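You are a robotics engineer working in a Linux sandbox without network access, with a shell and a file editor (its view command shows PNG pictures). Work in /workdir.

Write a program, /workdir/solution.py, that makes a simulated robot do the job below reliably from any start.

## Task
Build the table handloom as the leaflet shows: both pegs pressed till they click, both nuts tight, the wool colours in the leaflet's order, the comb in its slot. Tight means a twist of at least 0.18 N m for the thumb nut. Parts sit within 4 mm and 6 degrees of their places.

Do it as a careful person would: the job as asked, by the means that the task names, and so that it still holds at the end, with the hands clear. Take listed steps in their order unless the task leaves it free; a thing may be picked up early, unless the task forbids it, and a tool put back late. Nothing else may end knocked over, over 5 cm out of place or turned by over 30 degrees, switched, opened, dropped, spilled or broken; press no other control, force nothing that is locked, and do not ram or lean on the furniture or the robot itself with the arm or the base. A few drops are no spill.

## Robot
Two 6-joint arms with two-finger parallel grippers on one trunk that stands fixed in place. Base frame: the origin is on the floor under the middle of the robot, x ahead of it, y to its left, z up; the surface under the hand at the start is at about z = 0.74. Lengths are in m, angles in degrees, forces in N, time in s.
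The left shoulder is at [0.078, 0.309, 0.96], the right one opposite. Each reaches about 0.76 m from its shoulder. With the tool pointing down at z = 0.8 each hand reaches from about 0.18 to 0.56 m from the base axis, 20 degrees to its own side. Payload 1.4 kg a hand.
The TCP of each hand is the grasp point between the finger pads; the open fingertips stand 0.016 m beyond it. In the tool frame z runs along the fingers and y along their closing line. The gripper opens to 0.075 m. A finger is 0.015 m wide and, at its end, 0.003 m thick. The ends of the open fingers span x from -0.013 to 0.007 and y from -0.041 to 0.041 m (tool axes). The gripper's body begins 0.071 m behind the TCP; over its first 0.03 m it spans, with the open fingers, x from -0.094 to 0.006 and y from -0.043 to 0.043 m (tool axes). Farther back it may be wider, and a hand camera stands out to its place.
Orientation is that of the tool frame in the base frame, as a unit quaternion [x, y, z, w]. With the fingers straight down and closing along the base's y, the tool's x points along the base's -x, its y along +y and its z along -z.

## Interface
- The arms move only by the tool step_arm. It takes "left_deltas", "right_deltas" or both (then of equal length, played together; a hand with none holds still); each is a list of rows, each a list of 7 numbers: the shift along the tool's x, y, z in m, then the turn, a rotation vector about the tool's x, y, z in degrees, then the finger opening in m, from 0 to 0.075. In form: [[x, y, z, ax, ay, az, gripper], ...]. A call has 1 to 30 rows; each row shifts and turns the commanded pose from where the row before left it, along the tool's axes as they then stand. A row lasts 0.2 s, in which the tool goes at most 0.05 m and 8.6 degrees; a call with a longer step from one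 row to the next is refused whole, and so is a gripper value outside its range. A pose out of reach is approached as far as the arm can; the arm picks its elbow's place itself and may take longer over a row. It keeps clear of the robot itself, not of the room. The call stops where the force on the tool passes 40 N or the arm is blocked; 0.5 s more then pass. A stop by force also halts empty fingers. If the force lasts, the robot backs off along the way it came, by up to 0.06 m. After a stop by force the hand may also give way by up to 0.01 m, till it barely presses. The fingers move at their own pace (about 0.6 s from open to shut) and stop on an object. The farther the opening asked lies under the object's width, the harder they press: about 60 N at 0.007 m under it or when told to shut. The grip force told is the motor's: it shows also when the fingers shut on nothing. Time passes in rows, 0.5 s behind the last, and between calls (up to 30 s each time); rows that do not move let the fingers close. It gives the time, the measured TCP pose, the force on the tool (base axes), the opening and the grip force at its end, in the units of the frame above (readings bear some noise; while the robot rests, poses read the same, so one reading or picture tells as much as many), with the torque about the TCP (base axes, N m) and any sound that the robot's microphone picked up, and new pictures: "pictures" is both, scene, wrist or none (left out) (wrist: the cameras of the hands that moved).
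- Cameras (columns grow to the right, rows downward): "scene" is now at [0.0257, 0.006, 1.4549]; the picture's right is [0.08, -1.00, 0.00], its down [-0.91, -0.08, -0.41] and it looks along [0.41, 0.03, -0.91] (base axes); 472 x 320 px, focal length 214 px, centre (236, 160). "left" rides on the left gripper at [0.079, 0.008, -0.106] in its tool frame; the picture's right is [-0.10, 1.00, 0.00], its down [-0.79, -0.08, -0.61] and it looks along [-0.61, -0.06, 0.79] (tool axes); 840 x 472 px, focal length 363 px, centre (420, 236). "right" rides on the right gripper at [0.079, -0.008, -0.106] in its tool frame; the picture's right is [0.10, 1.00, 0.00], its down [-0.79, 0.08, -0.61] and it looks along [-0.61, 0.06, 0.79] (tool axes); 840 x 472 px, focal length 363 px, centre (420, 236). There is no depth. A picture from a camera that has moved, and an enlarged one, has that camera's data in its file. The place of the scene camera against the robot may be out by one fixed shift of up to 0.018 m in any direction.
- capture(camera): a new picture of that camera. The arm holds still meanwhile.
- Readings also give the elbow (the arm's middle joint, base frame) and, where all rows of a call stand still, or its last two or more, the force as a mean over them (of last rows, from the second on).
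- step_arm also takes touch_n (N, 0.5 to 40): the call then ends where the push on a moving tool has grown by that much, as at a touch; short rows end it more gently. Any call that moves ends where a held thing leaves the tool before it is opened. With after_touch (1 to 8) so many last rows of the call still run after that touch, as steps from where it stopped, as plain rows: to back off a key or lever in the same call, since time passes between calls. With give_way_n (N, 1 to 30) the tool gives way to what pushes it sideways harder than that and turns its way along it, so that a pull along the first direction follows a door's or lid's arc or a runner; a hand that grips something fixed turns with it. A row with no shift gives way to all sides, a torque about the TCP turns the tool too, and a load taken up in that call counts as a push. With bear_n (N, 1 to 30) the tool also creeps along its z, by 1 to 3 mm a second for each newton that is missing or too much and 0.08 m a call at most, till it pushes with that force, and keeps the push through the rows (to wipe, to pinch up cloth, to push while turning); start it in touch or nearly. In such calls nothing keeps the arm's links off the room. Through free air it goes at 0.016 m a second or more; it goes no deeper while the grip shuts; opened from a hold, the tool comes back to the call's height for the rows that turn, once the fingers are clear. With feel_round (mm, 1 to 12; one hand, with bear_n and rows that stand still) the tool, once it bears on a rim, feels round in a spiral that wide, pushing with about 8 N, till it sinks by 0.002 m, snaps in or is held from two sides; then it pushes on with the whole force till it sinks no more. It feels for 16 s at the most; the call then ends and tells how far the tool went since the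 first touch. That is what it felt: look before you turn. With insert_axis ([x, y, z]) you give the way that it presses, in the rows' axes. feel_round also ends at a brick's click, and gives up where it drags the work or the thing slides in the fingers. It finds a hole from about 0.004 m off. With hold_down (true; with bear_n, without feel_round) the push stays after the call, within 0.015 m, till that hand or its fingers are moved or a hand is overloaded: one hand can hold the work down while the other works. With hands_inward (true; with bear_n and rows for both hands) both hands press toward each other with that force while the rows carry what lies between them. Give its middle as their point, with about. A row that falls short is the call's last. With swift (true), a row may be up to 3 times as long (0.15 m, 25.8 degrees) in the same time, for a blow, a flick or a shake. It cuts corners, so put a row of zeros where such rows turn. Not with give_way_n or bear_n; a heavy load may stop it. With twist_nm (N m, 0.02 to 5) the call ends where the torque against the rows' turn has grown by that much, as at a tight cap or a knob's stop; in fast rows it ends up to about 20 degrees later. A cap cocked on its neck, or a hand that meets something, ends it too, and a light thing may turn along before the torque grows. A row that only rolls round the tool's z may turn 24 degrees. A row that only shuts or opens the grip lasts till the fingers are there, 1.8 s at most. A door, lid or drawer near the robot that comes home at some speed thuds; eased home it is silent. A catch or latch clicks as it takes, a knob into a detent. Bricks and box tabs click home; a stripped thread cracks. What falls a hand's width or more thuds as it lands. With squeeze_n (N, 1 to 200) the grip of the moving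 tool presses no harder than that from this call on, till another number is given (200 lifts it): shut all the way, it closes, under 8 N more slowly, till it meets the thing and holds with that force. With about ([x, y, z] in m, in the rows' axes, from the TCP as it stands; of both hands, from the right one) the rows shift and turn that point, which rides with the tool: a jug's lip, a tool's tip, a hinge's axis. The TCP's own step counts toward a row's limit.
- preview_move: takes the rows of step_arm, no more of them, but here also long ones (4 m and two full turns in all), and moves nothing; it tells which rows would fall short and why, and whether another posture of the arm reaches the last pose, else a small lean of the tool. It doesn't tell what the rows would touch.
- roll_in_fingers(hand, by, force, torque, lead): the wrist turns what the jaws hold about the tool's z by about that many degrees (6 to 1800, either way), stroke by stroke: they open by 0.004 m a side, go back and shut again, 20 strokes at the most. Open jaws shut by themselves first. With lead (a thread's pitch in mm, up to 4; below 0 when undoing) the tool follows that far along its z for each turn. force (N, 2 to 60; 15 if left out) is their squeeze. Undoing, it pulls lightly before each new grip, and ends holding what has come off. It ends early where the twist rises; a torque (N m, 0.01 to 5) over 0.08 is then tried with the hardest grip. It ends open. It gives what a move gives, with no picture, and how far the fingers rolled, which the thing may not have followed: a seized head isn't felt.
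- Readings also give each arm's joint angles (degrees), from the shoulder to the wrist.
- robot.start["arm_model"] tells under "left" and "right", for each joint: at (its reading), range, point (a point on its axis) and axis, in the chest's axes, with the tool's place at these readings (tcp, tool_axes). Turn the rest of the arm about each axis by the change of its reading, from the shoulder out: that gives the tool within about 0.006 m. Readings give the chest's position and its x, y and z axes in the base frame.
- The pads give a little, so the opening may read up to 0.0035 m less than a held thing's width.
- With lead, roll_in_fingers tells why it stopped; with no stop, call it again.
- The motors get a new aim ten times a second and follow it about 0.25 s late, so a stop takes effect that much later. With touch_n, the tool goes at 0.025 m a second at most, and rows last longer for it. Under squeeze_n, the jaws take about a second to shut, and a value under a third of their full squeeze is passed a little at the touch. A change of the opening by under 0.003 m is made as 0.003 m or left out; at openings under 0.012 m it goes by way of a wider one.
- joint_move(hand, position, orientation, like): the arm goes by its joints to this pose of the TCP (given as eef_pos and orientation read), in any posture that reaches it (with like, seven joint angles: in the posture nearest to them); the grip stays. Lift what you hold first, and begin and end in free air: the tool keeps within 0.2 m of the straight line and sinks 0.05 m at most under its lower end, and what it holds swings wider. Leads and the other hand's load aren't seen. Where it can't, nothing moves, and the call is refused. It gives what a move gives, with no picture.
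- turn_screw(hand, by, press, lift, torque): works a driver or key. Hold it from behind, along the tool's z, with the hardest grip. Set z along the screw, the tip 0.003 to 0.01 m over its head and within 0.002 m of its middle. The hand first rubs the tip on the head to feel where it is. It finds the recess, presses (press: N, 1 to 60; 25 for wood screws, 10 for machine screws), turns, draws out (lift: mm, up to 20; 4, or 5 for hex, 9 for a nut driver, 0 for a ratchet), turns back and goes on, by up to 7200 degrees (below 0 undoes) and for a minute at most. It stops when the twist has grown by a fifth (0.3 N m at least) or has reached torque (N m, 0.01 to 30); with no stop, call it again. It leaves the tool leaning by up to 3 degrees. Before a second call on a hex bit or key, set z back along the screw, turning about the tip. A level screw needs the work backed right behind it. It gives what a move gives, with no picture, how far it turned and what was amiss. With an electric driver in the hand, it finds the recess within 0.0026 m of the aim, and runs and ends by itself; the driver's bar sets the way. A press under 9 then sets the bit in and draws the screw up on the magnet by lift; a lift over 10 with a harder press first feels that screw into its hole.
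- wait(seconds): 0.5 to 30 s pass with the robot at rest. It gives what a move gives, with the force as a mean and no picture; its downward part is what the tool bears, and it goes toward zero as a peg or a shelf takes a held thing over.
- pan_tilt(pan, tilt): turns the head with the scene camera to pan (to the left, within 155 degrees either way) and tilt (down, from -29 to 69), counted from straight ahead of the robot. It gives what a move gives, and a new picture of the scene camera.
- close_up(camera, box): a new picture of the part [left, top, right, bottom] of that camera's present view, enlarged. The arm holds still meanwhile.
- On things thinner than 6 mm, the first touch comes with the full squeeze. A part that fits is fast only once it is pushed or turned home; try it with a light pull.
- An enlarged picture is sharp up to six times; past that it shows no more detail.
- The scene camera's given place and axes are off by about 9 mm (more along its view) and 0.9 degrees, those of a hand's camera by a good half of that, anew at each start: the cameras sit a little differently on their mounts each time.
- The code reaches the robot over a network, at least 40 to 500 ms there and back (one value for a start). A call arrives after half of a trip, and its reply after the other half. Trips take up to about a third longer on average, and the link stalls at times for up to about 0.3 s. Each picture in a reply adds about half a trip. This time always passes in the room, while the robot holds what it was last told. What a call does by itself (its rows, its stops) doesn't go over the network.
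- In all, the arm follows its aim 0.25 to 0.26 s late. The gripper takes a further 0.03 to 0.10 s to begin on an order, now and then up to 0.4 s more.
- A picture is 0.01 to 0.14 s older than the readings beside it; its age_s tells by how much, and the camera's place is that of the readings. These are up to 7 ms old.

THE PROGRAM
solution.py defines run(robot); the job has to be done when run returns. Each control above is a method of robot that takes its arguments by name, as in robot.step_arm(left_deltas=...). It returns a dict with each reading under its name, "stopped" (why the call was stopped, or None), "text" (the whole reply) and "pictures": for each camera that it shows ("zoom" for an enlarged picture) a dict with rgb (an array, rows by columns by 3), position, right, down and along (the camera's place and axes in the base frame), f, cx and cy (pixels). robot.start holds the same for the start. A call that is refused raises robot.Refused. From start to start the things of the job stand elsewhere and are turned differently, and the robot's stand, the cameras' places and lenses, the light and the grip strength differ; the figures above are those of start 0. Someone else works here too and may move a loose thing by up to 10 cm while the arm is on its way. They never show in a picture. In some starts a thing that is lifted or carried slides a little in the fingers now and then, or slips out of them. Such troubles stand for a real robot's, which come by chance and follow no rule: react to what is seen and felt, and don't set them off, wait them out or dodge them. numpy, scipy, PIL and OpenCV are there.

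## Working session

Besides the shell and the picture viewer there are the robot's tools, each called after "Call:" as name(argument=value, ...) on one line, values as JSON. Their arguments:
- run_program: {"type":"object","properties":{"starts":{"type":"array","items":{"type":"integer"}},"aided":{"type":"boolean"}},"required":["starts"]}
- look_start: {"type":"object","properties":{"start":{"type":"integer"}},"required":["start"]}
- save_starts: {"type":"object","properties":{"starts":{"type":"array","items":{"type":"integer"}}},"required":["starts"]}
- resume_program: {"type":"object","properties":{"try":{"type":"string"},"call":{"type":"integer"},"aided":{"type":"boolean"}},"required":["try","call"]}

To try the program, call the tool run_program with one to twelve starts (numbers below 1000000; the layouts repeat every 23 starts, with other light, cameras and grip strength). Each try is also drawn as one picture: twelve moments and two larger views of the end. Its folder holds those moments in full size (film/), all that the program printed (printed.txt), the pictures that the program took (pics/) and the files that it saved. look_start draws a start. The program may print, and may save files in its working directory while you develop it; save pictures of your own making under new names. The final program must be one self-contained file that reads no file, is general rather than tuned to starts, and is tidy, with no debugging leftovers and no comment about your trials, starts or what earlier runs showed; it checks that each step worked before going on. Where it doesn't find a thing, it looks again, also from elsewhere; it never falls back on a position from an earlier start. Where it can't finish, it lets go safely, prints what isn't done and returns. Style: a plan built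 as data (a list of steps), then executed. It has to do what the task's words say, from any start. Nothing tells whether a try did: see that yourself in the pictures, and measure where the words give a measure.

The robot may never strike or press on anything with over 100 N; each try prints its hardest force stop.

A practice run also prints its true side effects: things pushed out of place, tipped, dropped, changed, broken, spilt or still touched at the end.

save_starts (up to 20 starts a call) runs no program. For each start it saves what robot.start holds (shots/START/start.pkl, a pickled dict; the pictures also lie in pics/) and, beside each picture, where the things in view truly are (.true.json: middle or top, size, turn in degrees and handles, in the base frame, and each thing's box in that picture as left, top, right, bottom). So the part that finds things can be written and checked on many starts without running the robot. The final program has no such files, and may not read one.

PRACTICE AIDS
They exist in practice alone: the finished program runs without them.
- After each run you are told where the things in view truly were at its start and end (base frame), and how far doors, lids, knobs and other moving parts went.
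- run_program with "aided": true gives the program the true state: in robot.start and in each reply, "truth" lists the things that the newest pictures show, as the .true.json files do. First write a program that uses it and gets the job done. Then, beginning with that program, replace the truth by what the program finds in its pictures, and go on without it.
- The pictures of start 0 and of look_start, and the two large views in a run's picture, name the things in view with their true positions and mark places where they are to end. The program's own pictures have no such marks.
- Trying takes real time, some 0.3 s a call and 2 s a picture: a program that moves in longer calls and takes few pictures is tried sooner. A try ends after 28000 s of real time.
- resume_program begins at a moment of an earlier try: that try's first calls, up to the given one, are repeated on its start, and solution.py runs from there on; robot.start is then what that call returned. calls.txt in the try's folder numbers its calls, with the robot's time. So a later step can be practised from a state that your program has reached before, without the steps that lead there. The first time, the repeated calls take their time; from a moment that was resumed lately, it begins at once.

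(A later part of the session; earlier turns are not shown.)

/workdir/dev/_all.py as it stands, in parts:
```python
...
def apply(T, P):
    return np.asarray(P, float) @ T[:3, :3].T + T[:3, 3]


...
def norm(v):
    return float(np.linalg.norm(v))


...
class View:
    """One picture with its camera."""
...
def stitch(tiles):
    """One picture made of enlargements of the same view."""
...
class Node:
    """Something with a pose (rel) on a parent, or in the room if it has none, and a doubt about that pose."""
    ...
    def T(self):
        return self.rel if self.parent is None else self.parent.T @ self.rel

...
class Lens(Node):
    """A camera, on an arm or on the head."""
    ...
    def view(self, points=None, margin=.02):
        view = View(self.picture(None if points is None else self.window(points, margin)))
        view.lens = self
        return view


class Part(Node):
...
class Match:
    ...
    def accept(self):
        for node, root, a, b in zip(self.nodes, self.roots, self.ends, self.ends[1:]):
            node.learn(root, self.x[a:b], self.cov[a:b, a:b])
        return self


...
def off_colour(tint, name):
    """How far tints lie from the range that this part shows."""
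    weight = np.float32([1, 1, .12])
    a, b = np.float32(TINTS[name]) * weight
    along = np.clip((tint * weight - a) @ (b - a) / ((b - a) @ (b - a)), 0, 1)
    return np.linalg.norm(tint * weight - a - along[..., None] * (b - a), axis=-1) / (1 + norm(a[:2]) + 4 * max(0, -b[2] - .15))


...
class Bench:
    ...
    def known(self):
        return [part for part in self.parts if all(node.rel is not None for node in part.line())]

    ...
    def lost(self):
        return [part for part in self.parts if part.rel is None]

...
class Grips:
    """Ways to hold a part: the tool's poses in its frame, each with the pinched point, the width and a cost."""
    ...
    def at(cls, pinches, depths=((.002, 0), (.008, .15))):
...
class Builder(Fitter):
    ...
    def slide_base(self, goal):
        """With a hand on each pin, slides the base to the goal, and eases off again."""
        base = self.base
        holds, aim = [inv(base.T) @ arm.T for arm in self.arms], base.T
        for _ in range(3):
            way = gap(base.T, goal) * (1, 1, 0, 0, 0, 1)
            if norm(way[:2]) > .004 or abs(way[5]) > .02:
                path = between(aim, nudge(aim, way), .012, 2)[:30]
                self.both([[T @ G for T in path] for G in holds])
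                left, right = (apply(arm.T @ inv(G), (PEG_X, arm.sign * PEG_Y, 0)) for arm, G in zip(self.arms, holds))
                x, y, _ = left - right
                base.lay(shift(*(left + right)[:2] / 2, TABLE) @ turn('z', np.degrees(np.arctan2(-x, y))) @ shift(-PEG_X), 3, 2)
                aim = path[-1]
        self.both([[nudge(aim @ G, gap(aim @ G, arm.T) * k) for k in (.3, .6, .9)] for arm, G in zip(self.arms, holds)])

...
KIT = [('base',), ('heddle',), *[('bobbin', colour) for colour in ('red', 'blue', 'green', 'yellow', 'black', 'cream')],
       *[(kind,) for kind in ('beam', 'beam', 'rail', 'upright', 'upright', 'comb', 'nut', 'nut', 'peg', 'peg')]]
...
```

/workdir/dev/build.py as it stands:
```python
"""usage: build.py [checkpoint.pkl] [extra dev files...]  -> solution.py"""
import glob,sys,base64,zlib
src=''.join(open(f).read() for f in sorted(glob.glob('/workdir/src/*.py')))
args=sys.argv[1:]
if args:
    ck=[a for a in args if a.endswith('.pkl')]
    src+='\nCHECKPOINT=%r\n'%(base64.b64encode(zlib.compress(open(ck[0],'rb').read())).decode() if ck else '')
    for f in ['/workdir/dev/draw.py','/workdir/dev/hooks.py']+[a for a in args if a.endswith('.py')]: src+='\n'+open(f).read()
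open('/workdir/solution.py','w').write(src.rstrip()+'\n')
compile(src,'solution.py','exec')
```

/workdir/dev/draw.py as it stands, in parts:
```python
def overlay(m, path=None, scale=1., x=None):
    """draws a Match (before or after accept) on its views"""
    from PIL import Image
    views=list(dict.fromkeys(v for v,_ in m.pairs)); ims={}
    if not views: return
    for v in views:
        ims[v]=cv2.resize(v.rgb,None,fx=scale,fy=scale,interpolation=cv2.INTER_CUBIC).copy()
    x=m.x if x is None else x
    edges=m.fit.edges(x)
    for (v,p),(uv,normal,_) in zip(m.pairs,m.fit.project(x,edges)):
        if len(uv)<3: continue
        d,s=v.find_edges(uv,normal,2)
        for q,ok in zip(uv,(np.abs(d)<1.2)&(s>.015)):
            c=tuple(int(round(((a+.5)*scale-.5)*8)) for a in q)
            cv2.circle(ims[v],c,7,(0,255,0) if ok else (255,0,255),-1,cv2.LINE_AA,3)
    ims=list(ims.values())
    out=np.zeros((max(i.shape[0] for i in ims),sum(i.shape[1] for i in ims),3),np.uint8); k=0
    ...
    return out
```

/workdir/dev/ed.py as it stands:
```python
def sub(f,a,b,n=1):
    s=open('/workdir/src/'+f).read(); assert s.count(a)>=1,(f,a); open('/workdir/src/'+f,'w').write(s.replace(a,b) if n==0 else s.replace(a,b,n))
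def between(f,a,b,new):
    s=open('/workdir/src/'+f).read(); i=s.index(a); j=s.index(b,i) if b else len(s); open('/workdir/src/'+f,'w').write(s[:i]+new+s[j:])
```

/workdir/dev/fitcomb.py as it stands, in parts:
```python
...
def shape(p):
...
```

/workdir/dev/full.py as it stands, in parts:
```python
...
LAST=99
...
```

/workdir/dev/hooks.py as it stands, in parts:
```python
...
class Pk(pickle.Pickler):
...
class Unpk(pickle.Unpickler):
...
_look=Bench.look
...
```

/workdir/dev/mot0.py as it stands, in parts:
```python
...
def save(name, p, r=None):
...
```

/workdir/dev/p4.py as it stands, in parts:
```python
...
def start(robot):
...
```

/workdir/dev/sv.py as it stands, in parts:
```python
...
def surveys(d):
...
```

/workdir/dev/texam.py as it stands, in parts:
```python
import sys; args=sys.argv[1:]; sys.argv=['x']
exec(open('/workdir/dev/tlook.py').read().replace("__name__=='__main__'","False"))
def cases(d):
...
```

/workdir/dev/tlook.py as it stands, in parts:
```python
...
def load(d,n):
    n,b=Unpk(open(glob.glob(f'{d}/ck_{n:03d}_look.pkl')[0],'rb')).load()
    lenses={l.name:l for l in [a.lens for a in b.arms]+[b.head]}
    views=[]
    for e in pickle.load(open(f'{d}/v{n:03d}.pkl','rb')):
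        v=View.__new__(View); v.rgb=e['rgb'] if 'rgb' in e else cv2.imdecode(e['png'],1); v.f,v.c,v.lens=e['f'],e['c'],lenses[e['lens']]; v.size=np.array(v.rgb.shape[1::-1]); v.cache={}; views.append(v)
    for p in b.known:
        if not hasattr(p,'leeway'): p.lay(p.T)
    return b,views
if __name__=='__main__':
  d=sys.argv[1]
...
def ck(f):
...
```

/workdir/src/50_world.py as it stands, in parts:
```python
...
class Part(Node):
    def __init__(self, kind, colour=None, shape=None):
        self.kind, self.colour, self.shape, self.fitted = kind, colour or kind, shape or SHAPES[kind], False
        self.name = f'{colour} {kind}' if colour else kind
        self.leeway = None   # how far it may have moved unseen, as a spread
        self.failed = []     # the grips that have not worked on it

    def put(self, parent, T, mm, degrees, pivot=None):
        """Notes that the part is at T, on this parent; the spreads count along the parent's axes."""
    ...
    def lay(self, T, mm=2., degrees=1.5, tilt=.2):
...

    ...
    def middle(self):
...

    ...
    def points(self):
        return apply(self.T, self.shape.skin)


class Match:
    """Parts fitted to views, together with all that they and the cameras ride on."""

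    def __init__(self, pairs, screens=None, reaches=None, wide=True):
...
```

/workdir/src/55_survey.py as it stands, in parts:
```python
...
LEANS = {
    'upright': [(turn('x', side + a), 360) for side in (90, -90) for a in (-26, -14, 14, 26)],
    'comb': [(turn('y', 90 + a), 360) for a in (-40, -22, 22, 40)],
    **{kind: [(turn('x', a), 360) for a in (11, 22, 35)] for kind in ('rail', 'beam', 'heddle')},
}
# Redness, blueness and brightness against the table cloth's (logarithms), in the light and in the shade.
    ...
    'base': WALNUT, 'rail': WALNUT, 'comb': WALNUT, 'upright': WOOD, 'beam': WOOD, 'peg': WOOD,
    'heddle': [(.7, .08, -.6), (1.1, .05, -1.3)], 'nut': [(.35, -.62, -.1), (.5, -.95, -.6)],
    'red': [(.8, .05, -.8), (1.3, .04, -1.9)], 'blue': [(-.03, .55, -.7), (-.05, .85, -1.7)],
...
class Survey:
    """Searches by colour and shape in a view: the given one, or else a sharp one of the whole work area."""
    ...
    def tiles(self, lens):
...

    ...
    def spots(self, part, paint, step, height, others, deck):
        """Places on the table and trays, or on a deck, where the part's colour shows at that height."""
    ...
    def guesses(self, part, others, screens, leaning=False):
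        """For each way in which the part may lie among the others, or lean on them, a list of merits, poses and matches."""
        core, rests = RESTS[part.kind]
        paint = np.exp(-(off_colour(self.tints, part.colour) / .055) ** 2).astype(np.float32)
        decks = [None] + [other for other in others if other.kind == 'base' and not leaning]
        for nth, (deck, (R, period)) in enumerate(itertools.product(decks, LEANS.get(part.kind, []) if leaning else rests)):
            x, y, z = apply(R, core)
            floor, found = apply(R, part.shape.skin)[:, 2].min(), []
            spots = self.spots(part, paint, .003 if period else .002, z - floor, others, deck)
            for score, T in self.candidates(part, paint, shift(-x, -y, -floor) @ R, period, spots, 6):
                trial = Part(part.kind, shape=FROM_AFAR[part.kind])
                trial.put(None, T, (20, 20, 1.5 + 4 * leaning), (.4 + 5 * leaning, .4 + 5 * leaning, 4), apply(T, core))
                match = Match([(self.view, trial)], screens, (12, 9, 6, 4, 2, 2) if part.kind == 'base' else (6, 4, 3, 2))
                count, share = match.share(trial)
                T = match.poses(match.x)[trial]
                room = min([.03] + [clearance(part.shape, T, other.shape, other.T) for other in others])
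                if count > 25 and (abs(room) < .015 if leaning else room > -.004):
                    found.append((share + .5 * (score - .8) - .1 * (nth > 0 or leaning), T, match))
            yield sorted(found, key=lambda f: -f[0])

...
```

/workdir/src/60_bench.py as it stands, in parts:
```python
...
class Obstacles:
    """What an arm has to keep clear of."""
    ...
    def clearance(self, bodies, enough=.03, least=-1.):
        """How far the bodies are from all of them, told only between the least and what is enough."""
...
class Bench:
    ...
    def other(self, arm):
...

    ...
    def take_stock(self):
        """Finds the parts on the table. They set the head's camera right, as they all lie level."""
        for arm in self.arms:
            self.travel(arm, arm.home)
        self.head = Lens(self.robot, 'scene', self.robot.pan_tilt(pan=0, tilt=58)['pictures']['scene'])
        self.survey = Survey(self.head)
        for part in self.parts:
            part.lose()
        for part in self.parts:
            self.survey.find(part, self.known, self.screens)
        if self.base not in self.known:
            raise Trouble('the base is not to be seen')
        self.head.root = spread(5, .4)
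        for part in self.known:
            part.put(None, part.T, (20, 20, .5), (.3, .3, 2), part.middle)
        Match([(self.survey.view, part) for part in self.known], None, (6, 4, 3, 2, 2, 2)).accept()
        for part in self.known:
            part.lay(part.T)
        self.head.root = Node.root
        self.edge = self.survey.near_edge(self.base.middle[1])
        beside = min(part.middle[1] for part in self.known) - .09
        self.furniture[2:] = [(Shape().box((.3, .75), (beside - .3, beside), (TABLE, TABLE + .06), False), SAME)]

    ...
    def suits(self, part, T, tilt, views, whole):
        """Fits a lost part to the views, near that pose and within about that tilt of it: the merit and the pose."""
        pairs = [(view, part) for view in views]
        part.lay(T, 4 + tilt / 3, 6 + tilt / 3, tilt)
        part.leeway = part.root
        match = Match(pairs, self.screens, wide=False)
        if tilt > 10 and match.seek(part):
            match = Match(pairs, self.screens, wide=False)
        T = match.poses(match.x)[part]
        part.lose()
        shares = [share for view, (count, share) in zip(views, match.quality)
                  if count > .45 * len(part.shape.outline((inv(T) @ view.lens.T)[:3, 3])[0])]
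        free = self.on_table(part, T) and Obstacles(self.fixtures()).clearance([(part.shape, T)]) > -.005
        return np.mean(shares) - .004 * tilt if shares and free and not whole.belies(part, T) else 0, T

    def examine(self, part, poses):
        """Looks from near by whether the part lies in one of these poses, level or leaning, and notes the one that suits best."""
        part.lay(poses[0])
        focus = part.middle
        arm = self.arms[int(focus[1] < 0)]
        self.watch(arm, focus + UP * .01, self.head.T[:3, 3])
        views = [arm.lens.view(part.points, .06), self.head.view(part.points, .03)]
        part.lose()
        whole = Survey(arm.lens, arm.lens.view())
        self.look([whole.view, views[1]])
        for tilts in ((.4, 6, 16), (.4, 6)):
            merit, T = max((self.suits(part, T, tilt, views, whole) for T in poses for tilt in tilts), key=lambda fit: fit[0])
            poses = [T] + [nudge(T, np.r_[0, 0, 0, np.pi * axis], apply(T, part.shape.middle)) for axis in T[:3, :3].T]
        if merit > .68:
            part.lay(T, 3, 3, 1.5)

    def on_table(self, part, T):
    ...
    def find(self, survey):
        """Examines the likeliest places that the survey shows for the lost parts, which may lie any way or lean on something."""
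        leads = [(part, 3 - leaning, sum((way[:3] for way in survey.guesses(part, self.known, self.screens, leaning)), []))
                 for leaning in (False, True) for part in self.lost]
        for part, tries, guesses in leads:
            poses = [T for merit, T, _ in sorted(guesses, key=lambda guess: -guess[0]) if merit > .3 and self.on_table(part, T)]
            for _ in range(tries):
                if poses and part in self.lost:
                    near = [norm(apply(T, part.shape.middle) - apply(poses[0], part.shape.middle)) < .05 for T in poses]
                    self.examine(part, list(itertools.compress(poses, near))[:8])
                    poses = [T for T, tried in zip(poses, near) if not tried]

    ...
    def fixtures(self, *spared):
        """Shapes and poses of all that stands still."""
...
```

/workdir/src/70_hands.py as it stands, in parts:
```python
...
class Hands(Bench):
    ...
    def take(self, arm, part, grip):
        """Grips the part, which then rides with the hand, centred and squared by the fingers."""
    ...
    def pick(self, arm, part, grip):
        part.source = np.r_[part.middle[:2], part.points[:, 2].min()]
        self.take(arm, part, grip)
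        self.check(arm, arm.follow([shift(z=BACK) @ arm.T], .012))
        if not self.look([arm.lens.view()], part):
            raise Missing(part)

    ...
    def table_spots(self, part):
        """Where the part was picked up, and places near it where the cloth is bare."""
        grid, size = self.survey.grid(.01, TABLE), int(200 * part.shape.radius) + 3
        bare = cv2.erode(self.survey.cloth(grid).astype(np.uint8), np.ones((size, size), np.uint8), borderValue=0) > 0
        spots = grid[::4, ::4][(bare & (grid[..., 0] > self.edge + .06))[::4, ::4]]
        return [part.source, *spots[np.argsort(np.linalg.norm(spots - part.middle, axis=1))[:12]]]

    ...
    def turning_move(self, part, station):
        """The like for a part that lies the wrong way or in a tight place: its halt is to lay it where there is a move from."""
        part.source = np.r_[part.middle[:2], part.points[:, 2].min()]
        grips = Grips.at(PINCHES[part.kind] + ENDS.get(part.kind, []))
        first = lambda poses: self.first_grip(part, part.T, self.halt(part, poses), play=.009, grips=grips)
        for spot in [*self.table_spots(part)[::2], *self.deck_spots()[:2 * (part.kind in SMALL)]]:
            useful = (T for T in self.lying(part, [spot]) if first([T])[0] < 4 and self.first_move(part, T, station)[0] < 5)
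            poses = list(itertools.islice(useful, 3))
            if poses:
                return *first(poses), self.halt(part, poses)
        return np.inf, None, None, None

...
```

```bash
cd /workdir && cat > /tmp/ed2.py <<'EOF'
exec(open('/workdir/dev/ed.py').read())
sub('55_survey.py',"for a in (11, 22, 35)] for kind in ('rail', 'beam', 'heddle')},\n}","for a in (11, 22, 35, 50, 65, 78)] for kind in ('rail', 'beam', 'heddle')},\n}\nHEAP = .018   # about how much higher a part lies on top of others")
sub('55_survey.py','''        decks = [None] + [other for other in others if other.kind == 'base' and not leaning]
        for nth, (deck, (R, period)) in enumerate(itertools.product(decks, LEANS.get(part.kind, []) if leaning else rests)):
            x, y, z = apply(R, core)
            floor, found = apply(R, part.shape.skin)[:, 2].min(), []
''','''        if leaning:
            ways = [(None, 0, rest) for rest in LEANS.get(part.kind, [])] + [(None, HEAP, rest) for rest in rests]
        else:
            ways = itertools.product([None] + [other for other in others if other.kind == 'base'], [0], rests)
        for nth, (deck, lift, (R, period)) in enumerate(ways):
            x, y, z = apply(R, core)
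            floor, found = apply(R, part.shape.skin)[:, 2].min() - lift, []
''')
sub('55_survey.py','or lean on them, a list','or else lean or lie on them, a list')
sub('60_bench.py',"free = self.on_table(part, T) and Obstacles(self.fixtures()).clearance([(part.shape, T)]) > -.005","free = self.on_table(part, T) and all(clearance(part.shape, T, other.shape, other.T) > -.005 for other in self.known)")
sub('60_bench.py',"if merit > .68:","if merit > .8:")
sub('60_bench.py',"leads = [(part, 3 - leaning, sum(","leads = [(part, sum(")
sub('60_bench.py',"for part, tries, guesses in leads:","for part, guesses in leads:")
sub('60_bench.py',"for _ in range(tries):\n                if poses and part","for _ in range(3):\n                if poses and part")
sub('60_bench.py','''            part.lay(part.T)
        self.head.root = Node.root''','''            part.lay(part.T)
            part.sources = [part.foot]
        self.head.root = Node.root''')
sub('50_world.py',"        self.failed = []     # the grips that have not worked on it\n","        self.failed = []     # the grips that have not worked on it\n        self.sources = []    # the spots on which it has lain\n")
sub('50_world.py','''        return apply(self.T, self.shape.skin)
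''','''        return apply(self.T, self.shape.skin)

    @property
    def foot(self):
        return np.r_[self.middle[:2], self.points[:, 2].min()]
''')
sub('70_hands.py','''        part.source = np.r_[part.middle[:2], part.points[:, 2].min()]
        self.take(''','''        part.sources.append(part.foot)
        self.take(''')
sub('70_hands.py','"""Where the part was picked up, and places near it where the cloth is bare."""','"""Where the part has lain before, and places near it where the cloth is bare."""')
sub('70_hands.py',"return [part.source, *spots[np.argsort(np.linalg.norm(spots - part.middle, axis=1))[:12]]]","return [*part.sources[::-1], *spots[np.argsort(np.linalg.norm(spots - part.middle, axis=1))[:14:2]]]")
sub('70_hands.py','''        part.source = np.r_[part.middle[:2], part.points[:, 2].min()]
        grips = Grips.at(''','''        grips = Grips.at(''')
sub('70_hands.py',"for spot in [*self.table_spots(part)[::2], *self","for spot in [part.foot, *self.table_spots(part), *self")
EOF
python /tmp/ed2.py && cat dev/lib.py && cat > /tmp/t3.py <<'EOF'
import sys; args=sys.argv[1:]; sys.argv=['x']
exec(open('/workdir/dev/tlook.py').read().replace("__name__=='__main__'","False")); exec(open('/workdir/dev/sv.py').read())
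for a in args:
    d,n=a.split(':'); d='runs/'+d
    b,views=load(d,int(n)); sv=Survey(b.head,View(stitch(surveys(d)[-1][1])))
    for part in b.lost:
        for leaning in (False,True):
            t=time.time(); g=sorted(sum((w[:3] for w in sv.guesses(part,b.known,b.screens,leaning)),[]),key=lambda g:-g[0])
            print(d,part.name,leaning,'%.0fs'%(time.time()-t),[(round(float(m),2),tuple(int(x) for x in apply(T,part.shape.middle)*1000),tuple(int(round(x*10)) for x in T[2,:3])) for m,T,_ in g[:5]])
EOF
python /tmp/t3.py 042_start73:433 042_start77:501 042_start79:118
```

```text
import glob, pickle, sys, time, os
_src=''.join(open(f).read() for f in sorted(glob.glob('/workdir/src/*.py')))
exec(compile(_src,'/workdir/dev/_all.py','exec')); open('/workdir/dev/_all.py','w').write(_src)
np.set_printoptions(precision=2,suppress=True,linewidth=170)
class Fake:
    def __init__(s,n): s.start=pickle.load(open(f'/workdir/shots/{n}/start.pkl','rb'))
runs/042_start73 peg False 1s [(0.47, (410, 138, 786), (0, 10, 0)), (0.35, (566, -545, 770), (0, 0, 10)), (0.26, (525, -333, 770), (0, 0, 10)), (0.12, (347, 117, 786), (0, 10, 0)), (0.06, (445, -334, 770), (0, 0, 10))]
runs/042_start73 peg True 1s [(0.45, (396, -232, 775), (0, 10, 0)), (0.45, (365, -267, 773), (0, 10, -1)), (0.42, (303, 96, 787), (0, 1, 10)), (0.41, (455, -264, 772), (0, 10, 0)), (0.26, (534, -163, 788), (0, -1, 10))]
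runs/042_start77 heddle False 0s []
runs/042_start77 heddle True 0s []
runs/042_start79 upright False 5s [(0.42, (459, 125, 804), (10, 0, 0)), (0.36, (380, 115, 804), (10, 0, 0)), (0.33, (405, 121, 804), (10, 0, 0)), (0.29, (408, 122, 804), (-10, 0, 0)), (0.28, (416, 125, 804), (-10, 0, 0))]
runs/042_start79 upright True 15s [(0.43, (479, -254, 792), (10, 2, 0)), (0.39, (471, -159, 793), (10, 0, 0)), (0.29, (436, -171, 791), (10, 0, 0)), (0.27, (472, -259, 768), (1, -10, 0)), (0.26, (451, -254, 772), (0, -10, -2))]
```

```bash
cd /workdir && cat > /tmp/t4.py <<'EOF'
import sys; args=sys.argv[1:]; sys.argv=['x']
exec(open('/workdir/dev/tlook.py').read().replace("__name__=='__main__'","False")); exec(open('/workdir/dev/sv.py').read())
rows=[]
for a in args:
    d,n=a.split(':'); d='runs/'+d
    b,views=load(d,int(n)); sv=Survey(b.head,View(stitch(surveys(d)[-1][1]))); part=b.lost[0]
    paint=np.exp(-(off_colour(sv.tints,part.colour)/.055)**2)
    rows.append(np.hstack([sv.view.rgb[:380,400:1050],np.dstack([paint*255]*3).astype(np.uint8)[:380,400:1050]]))
    if '79' in d: print(sv.tints[45:60:4,590:610:5].round(2).reshape(-1,3))
Image.fromarray(np.vstack(rows)).save('v/sv.png')
EOF
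python /tmp/t4.py 042_start77:501 042_start79:118
```

```text
[[ 0.2 -0.1  0.3]
 [ 0.2 -0.1  0.3]
 [ 0.3 -0.1  0.2]
 [ 0.2 -0.1  0.2]
 [ 0.2 -0.1  0.3]
 [ 0.2 -0.1  0.3]
 [ 0.2 -0.1  0.2]
 [ 0.4 -0.4 -1. ]
 [ 0.2 -0.1  0.2]
 [ 0.2 -0.1  0.2]
 [ 0.2 -0.1  0.3]
 [ 0.3 -0.1 -0.3]
 [ 0.2 -0.1  0.2]
 [ 0.2 -0.1  0.3]
 [ 0.2 -0.1  0.3]
 [ 0.2 -0.   0.2]]
```

View /workdir/v/sv.png

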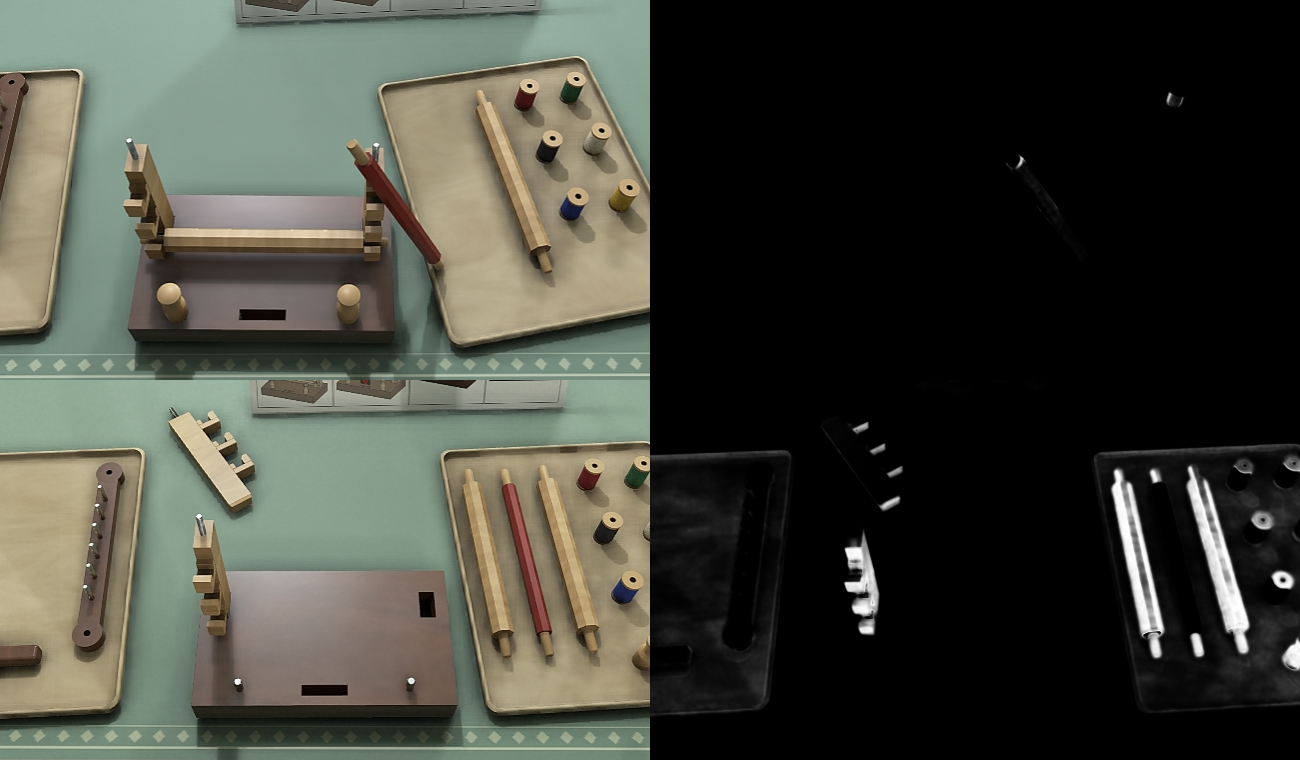

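```bash
cd /workdir && cat > /tmp/t5.py <<'EOF'
import sys; args=sys.argv[1:]; sys.argv=['x']
exec(open('/workdir/dev/tlook.py').read().replace("__name__=='__main__'","False")); exec(open('/workdir/dev/sv.py').read())
np.set_printoptions(precision=2)
d='runs/042_start77'; b,views=load(d,501); S=surveys(d)
for k in (0,-1):
    sv=Survey(b.head,View(stitch(S[k][1]))); t=sv.tints.reshape(-1,3); red=t[(t[:,0]>.6)&(t[:,1]>-.2)]
    for lo,hi in ((.6,.8),(.8,1.),(1.,1.2),(1.2,1.4),(1.4,2)):
        r=red[(red[:,0]>lo)&(red[:,0]<=hi)]
        if len(r): print(k,lo,len(r),np.median(r,0),r.std(0))
    print([sv.tints[y,x] for x,y in ((790,195),(800,207),(810,220),(820,235))])
EOF
python /tmp/t5.py
```

```text
0 0.6 1483 [ 0.69  0.07 -0.65] [0.05 0.08 0.74]
0 0.8 699 [ 0.92  0.   -1.22] [0.06 0.04 0.17]
0 1.0 170 [ 1.05  0.   -1.6 ] [0.07 0.05 0.35]
0 1.2 77 [ 1.22 -0.   -2.  ] [0.01 0.03 0.08]
[array([ 0.24, -0.09, -0.09], dtype=float32), array([ 0.25, -0.06, -0.37], dtype=float32), array([ 0.26, -0.09, -0.58], dtype=float32), array([ 0.34, -0.21, -0.19], dtype=float32)]
-1 0.6 816 [ 0.71 -0.07 -1.23] [0.06 0.1  0.32]
-1 0.8 915 [ 0.88 -0.1  -1.29] [0.05 0.08 0.17]
-1 1.0 767 [ 1.07 -0.12 -1.65] [0.05 0.05 0.15]
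-1 1.2 66 [ 1.22  0.01 -1.97] [0.01 0.02 0.06]
[array([ 1.05, -0.12, -1.62], dtype=float32), array([ 1.06, -0.12, -1.56], dtype=float32), array([ 0.98, -0.12, -1.47], dtype=float32), array([ 0.89, -0.12, -1.43], dtype=float32)]
```

```bash
cd /workdir && python - <<'EOF'
exec(open('/workdir/dev/ed.py').read())
sub('55_survey.py',"'heddle': [(.7, .08, -.6), (1.1, .05, -1.3)]","'heddle': [(.7, .08, -.6), (1.1, -.07, -1.5)]")
EOF
python /tmp/t3.py 042_start77:501; cat > dev/tstock.py <<'EOF'
"""first survey on saved runs: lowest merits by kind"""
import sys; args=sys.argv[1:]; sys.argv=['x']
exec(open('/workdir/dev/tlook.py').read().replace("__name__=='__main__'","False")); exec(open('/workdir/dev/sv.py').read())
for d in args:
    b=ck(d+'/ck_*_s01.pkl'); tiles=surveys(d)[0][1]
    lens=Lens(None,'scene',dict(tiles[0])); sv=Survey(lens,View(stitch(tiles))); known=[]; out=[]
    for e in KIT:
        p=Part(*e); g=next(sv.guesses(p,known,None))
        out.append('%s %.2f'%(p.name[:4],g[0][0] if g else 0))
        if g and g[0][0]>.6: g[0][2].accept(); p.lay(g[0][1]); known.append(p)
    print(d[5:],len(known),' '.join(out),flush=True)
EOF
(python dev/tstock.py runs/041_start* runs/039_start* > /tmp/s1.txt 2>&1 & python dev/tstock.py runs/042_start* runs/040_start* > /tmp/s2.txt 2>&1; wait); cat /tmp/s1.txt /tmp/s2.txt
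```

```text
runs/042_start77 heddle False 0s [(0.28, (467, -61, 753), (0, 0, 10)), (0.26, (442, -72, 753), (0, 0, 10)), (0.22, (450, -71, 754), (0, 0, 10)), (0.1, (447, -59, 784), (0, 0, 10)), (0.08, (436, -61, 783), (0, 0, 10))]
runs/042_start77 heddle True 1s [(0.87, (386, -61, 856), (1, 9, 4)), (0.7, (404, -51, 862), (0, 9, 4)), (0.68, (401, -62, 839), (0, 8, 6)), (0.64, (389, -63, 855), (0, 9, 4)), (0.61, (415, -51, 845), (-1, 8, 6))]
041_start48 18 base 1.04 hedd 0.80 red  1.04 blue 1.02 gree 1.05 yell 1.05 blac 0.99 crea 0.99 beam 0.88 beam 0.88 rail 0.84 upri 0.90 upri 0.82 comb 0.93 nut 1.21 nut 1.22 peg 1.08 peg 0.98
041_start51 18 base 1.05 hedd 0.90 red  1.05 blue 0.97 gree 1.04 yell 1.08 blac 0.96 crea 0.97 beam 0.99 beam 0.92 rail 0.86 upri 0.89 upri 0.88 comb 0.88 nut 1.21 nut 1.21 peg 1.02 peg 0.97
041_start53 18 base 1.11 hedd 0.91 red  0.93 blue 1.00 gree 1.12 yell 1.09 blac 1.09 crea 1.02 beam 0.95 beam 0.90 rail 0.88 upri 0.79 upri 0.72 comb 0.79 nut 1.18 nut 1.18 peg 1.02 peg 1.03
041_start55 18 base 1.11 hedd 1.02 red  1.06 blue 0.93 gree 1.00 yell 1.10 blac 1.04 crea 0.96 beam 0.99 beam 0.89 rail 0.84 upri 0.87 upri 0.86 comb 0.93 nut 1.22 nut 1.22 peg 0.98 peg 0.95
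041_start57 18 base 1.00 hedd 0.96 red  1.02 blue 0.99 gree 1.09 yell 1.10 blac 1.05 crea 0.95 beam 0.96 beam 0.83 rail 0.85 upri 0.87 upri 0.89 comb 0.89 nut 1.18 nut 1.17 peg 1.04 peg 0.99
041_start70 18 base 1.05 hedd 1.08 red  0.95 blue 0.96 gree 1.02 yell 1.05 blac 0.98 crea 0.96 beam 1.03 beam 0.93 rail 0.90 upri 0.88 upri 0.89 comb 0.86 nut 1.19 nut 1.19 peg 0.98 peg 0.89
039_start24 18 base 1.08 hedd 1.08 red  0.98 blue 0.95 gree 1.01 yell 1.04 blac 0.97 crea 0.95 beam 1.04 beam 0.91 rail 0.90 upri 0.92 upri 0.88 comb 0.86 nut 1.21 nut 1.20 peg 1.00 peg 0.95
039_start26 18 base 1.06 hedd 1.01 red  1.03 blue 1.05 gree 1.06 yell 1.03 blac 1.04 crea 0.96 beam 1.06 beam 0.94 rail 0.81 upri 0.92 upri 0.88 comb 0.99 nut 1.19 nut 1.19 peg 1.04 peg 0.97
039_start27 18 base 1.11 hedd 0.99 red  1.06 blue 1.00 gree 1.02 yell 1.08 blac 1.00 crea 0.99 beam 1.02 beam 0.93 rail 0.94 upri 0.91 upri 0.91 comb 0.91 nut 1.20 nut 1.20 peg 1.01 peg 0.96
039_start32 18 base 1.02 hedd 0.92 red  0.96 blue 0.93 gree 1.03 yell 1.07 blac 0.98 crea 1.00 beam 0.98 beam 0.89 rail 0.85 upri 0.88 upri 0.88 comb 0.95 nut 1.22 nut 1.22 peg 1.02 peg 0.97
039_start34 18 base 1.14 hedd 1.00 red  0.99 blue 0.94 gree 1.06 yell 1.08 blac 0.97 crea 0.94 beam 0.97 beam 0.87 rail 0.83 upri 0.86 upri 0.83 comb 0.94 nut 1.20 nut 1.20 peg 1.02 peg 0.97
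039_start46 18 base 1.02 hedd 1.03 red  0.99 blue 0.89 gree 0.98 yell 1.08 blac 0.93 crea 0.94 beam 0.98 beam 0.95 rail 0.90 upri 0.92 upri 0.91 comb 0.83 nut 1.22 nut 1.22 peg 1.00 peg 0.97
042_start69 18 base 1.06 hedd 1.00 red  1.01 blue 0.94 gree 0.97 yell 1.04 blac 0.90 crea 0.98 beam 0.96 beam 0.87 rail 0.88 upri 0.86 upri 0.85 comb 0.84 nut 1.22 nut 1.22 peg 0.97 peg 0.92
042_start72 18 base 1.07 hedd 0.88 red  1.02 blue 0.97 gree 0.99 yell 1.06 blac 0.98 crea 0.94 beam 1.01 beam 0.91 rail 0.83 upri 0.86 upri 0.85 comb 0.91 nut 1.21 nut 1.20 peg 1.01 peg 0.98
042_start73 18 base 1.10 hedd 0.98 red  0.98 blue 0.92 gree 0.96 yell 1.03 blac 0.93 crea 0.93 beam 0.96 beam 0.88 rail 0.92 upri 0.85 upri 0.84 comb 0.84 nut 1.22 nut 1.21 peg 0.99 peg 0.95
042_start75 17 base 1.00 hedd 1.09 red  0.97 blue 0.99 gree 0.98 yell 1.01 blac 0.96 crea 0.92 beam 1.01 beam 0.90 rail 0.89 upri 0.88 upri 0.88 comb 0.51 nut 1.16 nut 1.16 peg 0.95 peg 0.88
042_start77 18 base 1.11 hedd 0.99 red  0.92 blue 1.04 gree 0.95 yell 1.05 blac 0.95 crea 0.96 beam 0.99 beam 0.89 rail 0.92 upri 0.91 upri 0.92 comb 0.97 nut 1.18 nut 1.18 peg 1.01 peg 0.96
042_start79 18 base 1.11 hedd 0.87 red  1.07 blue 0.98 gree 1.05 yell 1.03 blac 1.06 crea 0.97 beam 0.92 beam 0.85 rail 0.84 upri 0.89 upri 0.84 comb 0.99 nut 1.19 nut 1.19 peg 1.04 peg 0.98
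040_start48 18 base 1.04 hedd 0.80 red  1.06 blue 1.02 gree 1.05 yell 1.07 blac 1.01 crea 0.98 beam 0.89 beam 0.89 rail 0.84 upri 0.90 upri 0.82 comb 0.93 nut 1.22 nut 1.22 peg 1.07 peg 0.98
040_start49 18 base 1.09 hedd 0.98 red  1.03 blue 0.98 gree 0.99 yell 1.09 blac 1.06 crea 1.00 beam 1.04 beam 0.94 rail 0.83 upri 0.87 upri 0.88 comb 1.00 nut 1.20 nut 1.21 peg 1.04 peg 1.02
040_start51 18 base 1.07 hedd 0.90 red  1.06 blue 0.98 gree 1.04 yell 1.07 blac 0.97 crea 0.95 beam 0.99 beam 0.92 rail 0.82 upri 0.88 upri 0.88 comb 0.87 nut 1.21 nut 1.21 peg 1.03 peg 1.00
040_start53 18 base 1.13 hedd 0.95 red  1.02 blue 1.07 gree 1.12 yell 1.09 blac 1.05 crea 1.02 beam 0.99 beam 0.91 rail 0.87 upri 0.81 upri 0.73 comb 0.82 nut 1.19 nut 1.18 peg 1.02 peg 1.01
040_start55 18 base 1.11 hedd 1.02 red  1.06 blue 0.92 gree 0.99 yell 1.10 blac 1.01 crea 0.96 beam 0.97 beam 0.89 rail 0.85 upri 0.87 upri 0.84 comb 0.93 nut 1.22 nut 1.23 peg 0.99 peg 0.95
040_start57 18 base 1.00 hedd 0.98 red  1.01 blue 0.99 gree 0.98 yell 1.09 blac 1.04 crea 0.96 beam 0.95 beam 0.85 rail 0.82 upri 0.89 upri 0.89 comb 0.78 nut 1.17 nut 1.17 peg 1.04 peg 0.96
```

```bash
cd /workdir && cat > dev/patchck.py <<'EOF'
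"""patchck.py RUN:CALL ... -> dev/multi.py holding look checkpoints, chosen by the robot's clock"""
import sys; args=sys.argv[1:]; sys.argv=['x']
exec(open('/workdir/dev/tlook.py').read().replace("__name__=='__main__'","False"))
import io
out={}
for a in args:
    d,n=a.split(':'); d='runs/'+d; n=int(n)
    _,b=Unpk(open(f'{d}/ck_{n:03d}_look.pkl','rb')).load(); b0=ck(d+'/ck_*_s01.pkl')
    for p,q in zip(b.parts,b0.parts):
        if not hasattr(p,'sources'): p.sources=[q.foot] if q.rel is not None else []
    f=io.BytesIO(); Pk(f).dump((n,b))
    clock=float([l for l in open(d+'/calls.txt') if l.split()[0]==str(n)][0].split()[1])
    out[clock]=base64.b64encode(zlib.compress(f.getvalue())).decode(); print(a,clock,b.nth)
open('dev/multi.py','w').write('MULTI=%r\n'%out+'''
_restore=restore
def restore(robot):
    global CHECKPOINT,LAST
    CHECKPOINT=MULTI[min(MULTI,key=lambda c:abs(c-robot.start['clock']))]
    b=_restore(robot); LAST=b.nth+1; return b
''')
EOF
python dev/patchck.py 042_start72:543 042_start73:433 042_start77:501 042_start79:118 && python dev/build.py dev/full.py dev/multi.py
```

```text
042_start72:543 812.6 9
042_start73:433 831.9 6
042_start77:501 696.8 8
042_start79:118 256.5 3
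```

Call:
resume_program(try="042_start72", call=543, aided=true)

```text
start 72: the program crashed; ended at 813 s after 0 calls; force stops 0; side effects: none; picture: runs/043_start72/film.png
truly, at the start (base frame, m): loom base middle [0.61, 0.033, 0.767], turned -93.0 degrees; warp beam middle [0.507, -0.206, 0.757], turned 2.0 degrees; red heddle rod middle [0.509, -0.252, 0.754], turned 2.0 degrees; warp beam middle [0.511, -0.299, 0.757], turned 2.0 degrees; loom upright middle [0.576, 0.426, 0.754], turned -88.0 degrees; loom upright middle [0.574, 0.338, 0.754], turned -88.0 degrees; bobbin rail middle [0.535, 0.243, 0.766], turned -2.0 degrees; red wool bobbin middle [0.618, -0.348, 0.764], turned -88.0 degrees; blue wool bobbin middle [0.458, -0.355, 0.764], turned -88.0 degrees; cream wool bobbin middle [0.54, -0.412, 0.764], turned -88.0 degrees; green wool bobbin middle [0.62, -0.408, 0.764], turned -88.0 degrees; yellow wool bobbin middle [0.46, -0.415, 0.764], turned -88.0 degrees; black wool bobbin middle [0.538, -0.351, 0.764], turned -88.0 degrees; small beating comb middle [0.407, 0.337, 0.755], turned 178.0 degrees; warping peg middle [0.378, -0.358, 0.77], turned -88.0 degrees; thumb nut middle [0.396, 0.44, 0.755], turned -92.0 degrees
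truly, at the end (base frame, m): loom base middle [0.399, 0.006, 0.767], turned -90.0 degrees; warp beam middle [0.405, 0.006, 0.801], turned 91.0 degrees; red heddle rod middle [0.405, 0.004, 0.845], turned 90.0 degrees; warp beam middle [0.366, 0.004, 0.787], turned 90.0 degrees; loom upright middle [0.42, -0.104, 0.843], turned -89.0 degrees; loom upright middle [0.418, 0.117, 0.843], turned -90.0 degrees; bobbin rail middle [0.535, 0.243, 0.766], turned -2.0 degrees; red wool bobbin middle [0.618, -0.348, 0.764], turned -88.0 degrees; green wool bobbin middle [0.62, -0.408, 0.764], turned -88.0 degrees; small beating comb middle [0.407, 0.337, 0.755], turned 178.0 degrees; warping peg middle [0.338, 0.091, 0.801], turned -12.0 degrees; thumb nut middle [0.396, 0.44, 0.755], turned -92.0 degrees; warping peg middle [0.34, -0.079, 0.8], turned 150.0 degrees; thumb nut middle [0.446, 0.439, 0.755], turned -92.0 degrees; right loom tray middle [0.501, -0.316, 0.747], turned -88.0 degrees; left loom tray middle [0.518, 0.344, 0.747], turned -92.0 degrees
Traceback (most recent call last):
  File "solution.py", line 2551, in run
    b.survey=Survey(b.head)
             ~~~~~~^^^^^^^^
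  File "solution.py", line 1058, in __init__
    self.view = view or View(stitch([lens.picture(box) for box in self.tiles(lens)]))
                                     ~~~~~~~~~~~~^^^^^
  File "solution.py", line 867, in picture
    return self.robot.close_up(camera=self.name, box=box)['pictures']['zoom']
           ^^^^^^^^^^^^^^^^^^^
AttributeError: 'NoneType' object has no attribute 'close_up'
```

Call:
resume_program(try="042_start73", call=433, aided=true)

```text
start 73: the program crashed; ended at 832 s after 0 calls; force stops 0; side effects: none; picture: runs/044_start73/film.png
truly, at the start (base frame, m): loom base middle [0.582, 0.041, 0.767], turned -84.0 degrees; warp beam middle [0.483, -0.166, 0.757], turned 2.0 degrees; red heddle rod middle [0.484, -0.212, 0.754], turned 2.0 degrees; warp beam middle [0.486, -0.259, 0.757], turned 2.0 degrees; loom upright middle [0.549, 0.469, 0.754], turned -99.0 degrees; loom upright middle [0.529, 0.383, 0.754], turned -99.0 degrees; bobbin rail middle [0.473, 0.297, 0.766], turned -13.0 degrees; red wool bobbin middle [0.593, -0.308, 0.764], turned -88.0 degrees; blue wool bobbin middle [0.434, -0.315, 0.764], turned -88.0 degrees; cream wool bobbin middle [0.516, -0.372, 0.764], turned -88.0 degrees; green wool bobbin middle [0.596, -0.369, 0.764], turned -88.0 degrees; yellow wool bobbin middle [0.436, -0.375, 0.764], turned -88.0 degrees; black wool bobbin middle [0.513, -0.311, 0.764], turned -88.0 degrees; small beating comb middle [0.366, 0.415, 0.755], turned 167.0 degrees; warping peg middle [0.354, -0.318, 0.77], turned -88.0 degrees; thumb nut middle [0.374, 0.518, 0.755], turned -103.0 degrees
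truly, at the end (base frame, m): loom base middle [0.378, 0.019, 0.767], turned -89.0 degrees; warp beam middle [0.483, -0.166, 0.757], turned 2.0 degrees; red heddle rod middle [0.484, -0.212, 0.754], turned 2.0 degrees; warp beam middle [0.486, -0.259, 0.757], turned 2.0 degrees; loom upright middle [0.401, -0.091, 0.843], turned -89.0 degrees; loom upright middle [0.397, 0.13, 0.843], turned -89.0 degrees; bobbin rail middle [0.473, 0.297, 0.766], turned -13.0 degrees; red wool bobbin middle [0.593, -0.308, 0.764], turned -88.0 degrees; blue wool bobbin middle [0.434, -0.315, 0.764], turned -88.0 degrees; cream wool bobbin middle [0.516, -0.372, 0.764], turned -88.0 degrees; green wool bobbin middle [0.596, -0.369, 0.764], turned -88.0 degrees; yellow wool bobbin middle [0.436, -0.375, 0.764], turned -88.0 degrees; black wool bobbin middle [0.513, -0.311, 0.764], turned -88.0 degrees; small beating comb middle [0.366, 0.415, 0.755], turned 167.0 degrees; warping peg middle [0.316, 0.103, 0.801], turned -27.0 degrees; thumb nut middle [0.374, 0.518, 0.755], turned -103.0 degrees
Traceback (most recent call last):
  File "solution.py", line 2551, in run
    b.survey=Survey(b.head)
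             ~~~~~~^^^^^^^^
  File "solution.py", line 1058, in __init__
    self.view = view or View(stitch([lens.picture(box) for box in self.tiles(lens)]))
                                     ~~~~~~~~~~~~^^^^^
  File "solution.py", line 867, in picture
    return self.robot.close_up(camera=self.name, box=box)['pictures']['zoom']
           ^^^^^^^^^^^^^^^^^^^
AttributeError: 'NoneType' object has no attribute 'close_up'
```

Call:
resume_program(try="042_start77", call=501, aided=true)

```text
start 77: the program crashed; ended at 697 s after 0 calls; force stops 0; side effects: none; picture: runs/045_start77/film.png
truly, at the start (base frame, m): loom base middle [0.563, 0.118, 0.767], turned -74.0 degrees; warp beam middle [0.481, -0.114, 0.757], turned 11.0 degrees; red heddle rod middle [0.49, -0.16, 0.754], turned 11.0 degrees; warp beam middle [0.499, -0.206, 0.757], turned 11.0 degrees; loom upright middle [0.528, 0.532, 0.754], turned -82.0 degrees; loom upright middle [0.534, 0.444, 0.754], turned -82.0 degrees; bobbin rail middle [0.506, 0.345, 0.766], turned 4.0 degrees; red wool bobbin middle [0.612, -0.239, 0.764], turned -79.0 degrees; blue wool bobbin middle [0.455, -0.269, 0.764], turned -79.0 degrees; cream wool bobbin middle [0.545, -0.313, 0.764], turned -79.0 degrees; green wool bobbin middle [0.623, -0.298, 0.764], turned -79.0 degrees; yellow wool bobbin middle [0.466, -0.328, 0.764], turned -79.0 degrees; black wool bobbin middle [0.533, -0.254, 0.764], turned -79.0 degrees; small beating comb middle [0.369, 0.425, 0.755], turned -176.0 degrees; warping peg middle [0.376, -0.284, 0.77], turned -79.0 degrees; thumb nut middle [0.347, 0.527, 0.755], turned -86.0 degrees
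truly, at the end (base frame, m): loom base middle [0.381, 0.071, 0.767], turned -91.0 degrees; warp beam middle [0.389, 0.071, 0.801], turned 89.0 degrees; red heddle rod middle [0.385, -0.065, 0.863], turned 91.0 degrees; warp beam middle [0.499, -0.206, 0.757], turned 11.0 degrees; loom upright middle [0.4, -0.038, 0.843], turned -91.0 degrees; loom upright middle [0.403, 0.181, 0.843], turned -91.0 degrees; bobbin rail middle [0.523, 0.393, 0.766], turned 3.0 degrees; red wool bobbin middle [0.612, -0.239, 0.764], turned -79.0 degrees; blue wool bobbin middle [0.455, -0.269, 0.764], turned -79.0 degrees; cream wool bobbin middle [0.545, -0.313, 0.764], turned -79.0 degrees; green wool bobbin middle [0.623, -0.298, 0.764], turned -79.0 degrees; yellow wool bobbin middle [0.466, -0.328, 0.764], turned -79.0 degrees; black wool bobbin middle [0.533, -0.254, 0.764], turned -79.0 degrees; small beating comb middle [0.369, 0.425, 0.755], turned -176.0 degrees; warping peg middle [0.322, 0.156, 0.801], turned 86.0 degrees; thumb nut middle [0.347, 0.527, 0.755], turned -86.0 degrees
Traceback (most recent call last):
  File "solution.py", line 2551, in run
    b.survey=Survey(b.head)
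             ~~~~~~^^^^^^^^
  File "solution.py", line 1058, in __init__
    self.view = view or View(stitch([lens.picture(box) for box in self.tiles(lens)]))
                                     ~~~~~~~~~~~~^^^^^
  File "solution.py", line 867, in picture
    return self.robot.close_up(camera=self.name, box=box)['pictures']['zoom']
           ^^^^^^^^^^^^^^^^^^^
AttributeError: 'NoneType' object has no attribute 'close_up'
```

Call:
resume_program(try="042_start79", call=118, aided=true)

```text
start 79: the program crashed; ended at 257 s after 0 calls; force stops 0; side effects: none; picture: runs/046_start79/film.png
truly, at the start (base frame, m): loom base middle [0.558, 0.05, 0.767], turned -74.0 degrees; warp beam middle [0.487, -0.175, 0.757], turned 4.0 degrees; red heddle rod middle [0.49, -0.221, 0.754], turned 4.0 degrees; warp beam middle [0.493, -0.268, 0.757], turned 4.0 degrees; loom upright middle [0.522, 0.456, 0.754], turned -83.0 degrees; loom upright middle [0.527, 0.368, 0.754], turned -83.0 degrees; bobbin rail middle [0.496, 0.27, 0.766], turned 3.0 degrees; red wool bobbin middle [0.602, -0.314, 0.764], turned -86.0 degrees; blue wool bobbin middle [0.442, -0.325, 0.764], turned -86.0 degrees; cream wool bobbin middle [0.526, -0.38, 0.764], turned -86.0 degrees; green wool bobbin middle [0.606, -0.375, 0.764], turned -86.0 degrees; yellow wool bobbin middle [0.446, -0.385, 0.764], turned -86.0 degrees; black wool bobbin middle [0.522, -0.32, 0.764], turned -86.0 degrees; small beating comb middle [0.361, 0.353, 0.755], turned -177.0 degrees; warping peg middle [0.362, -0.33, 0.77], turned -86.0 degrees; thumb nut middle [0.34, 0.455, 0.755], turned -87.0 degrees
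truly, at the end (base frame, m): loom base middle [0.378, 0.01, 0.767], turned -90.0 degrees; warp beam middle [0.487, -0.175, 0.757], turned 4.0 degrees; red heddle rod middle [0.49, -0.221, 0.754], turned 4.0 degrees; warp beam middle [0.493, -0.268, 0.757], turned 4.0 degrees; loom upright middle [0.522, 0.456, 0.754], turned -82.0 degrees; loom upright middle [0.653, 0.154, 0.748], turned -55.0 degrees; bobbin rail middle [0.496, 0.27, 0.766], turned 3.0 degrees; red wool bobbin middle [0.602, -0.314, 0.764], turned -86.0 degrees; blue wool bobbin middle [0.442, -0.325, 0.764], turned -86.0 degrees; cream wool bobbin middle [0.526, -0.38, 0.764], turned -86.0 degrees; green wool bobbin middle [0.606, -0.375, 0.764], turned -86.0 degrees; yellow wool bobbin middle [0.446, -0.385, 0.764], turned -86.0 degrees; black wool bobbin middle [0.522, -0.32, 0.764], turned -86.0 degrees; small beating comb middle [0.361, 0.353, 0.755], turned -177.0 degrees; warping peg middle [0.362, -0.33, 0.77], turned -86.0 degrees; thumb nut middle [0.34, 0.455, 0.755], turned -87.0 degrees
Traceback (most recent call last):
  File "solution.py", line 2551, in run
    b.survey=Survey(b.head)
             ~~~~~~^^^^^^^^
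  File "solution.py", line 1058, in __init__
    self.view = view or View(stitch([lens.picture(box) for box in self.tiles(lens)]))
                                     ~~~~~~~~~~~~^^^^^
  File "solution.py", line 867, in picture
    return self.robot.close_up(camera=self.name, box=box)['pictures']['zoom']
           ^^^^^^^^^^^^^^^^^^^
AttributeError: 'NoneType' object has no attribute 'close_up'
```

```bash
cd /workdir && sed -i 's/^out={}/out={}; ROBOT=Counter.__new__(Counter)/' dev/patchck.py && python dev/patchck.py 042_start72:543 042_start73:433 042_start77:501 042_start79:118 && python dev/build.py dev/full.py dev/multi.py
```

```text
042_start72:543 812.6 9
042_start73:433 831.9 6
042_start77:501 696.8 8
042_start79:118 256.5 3
```

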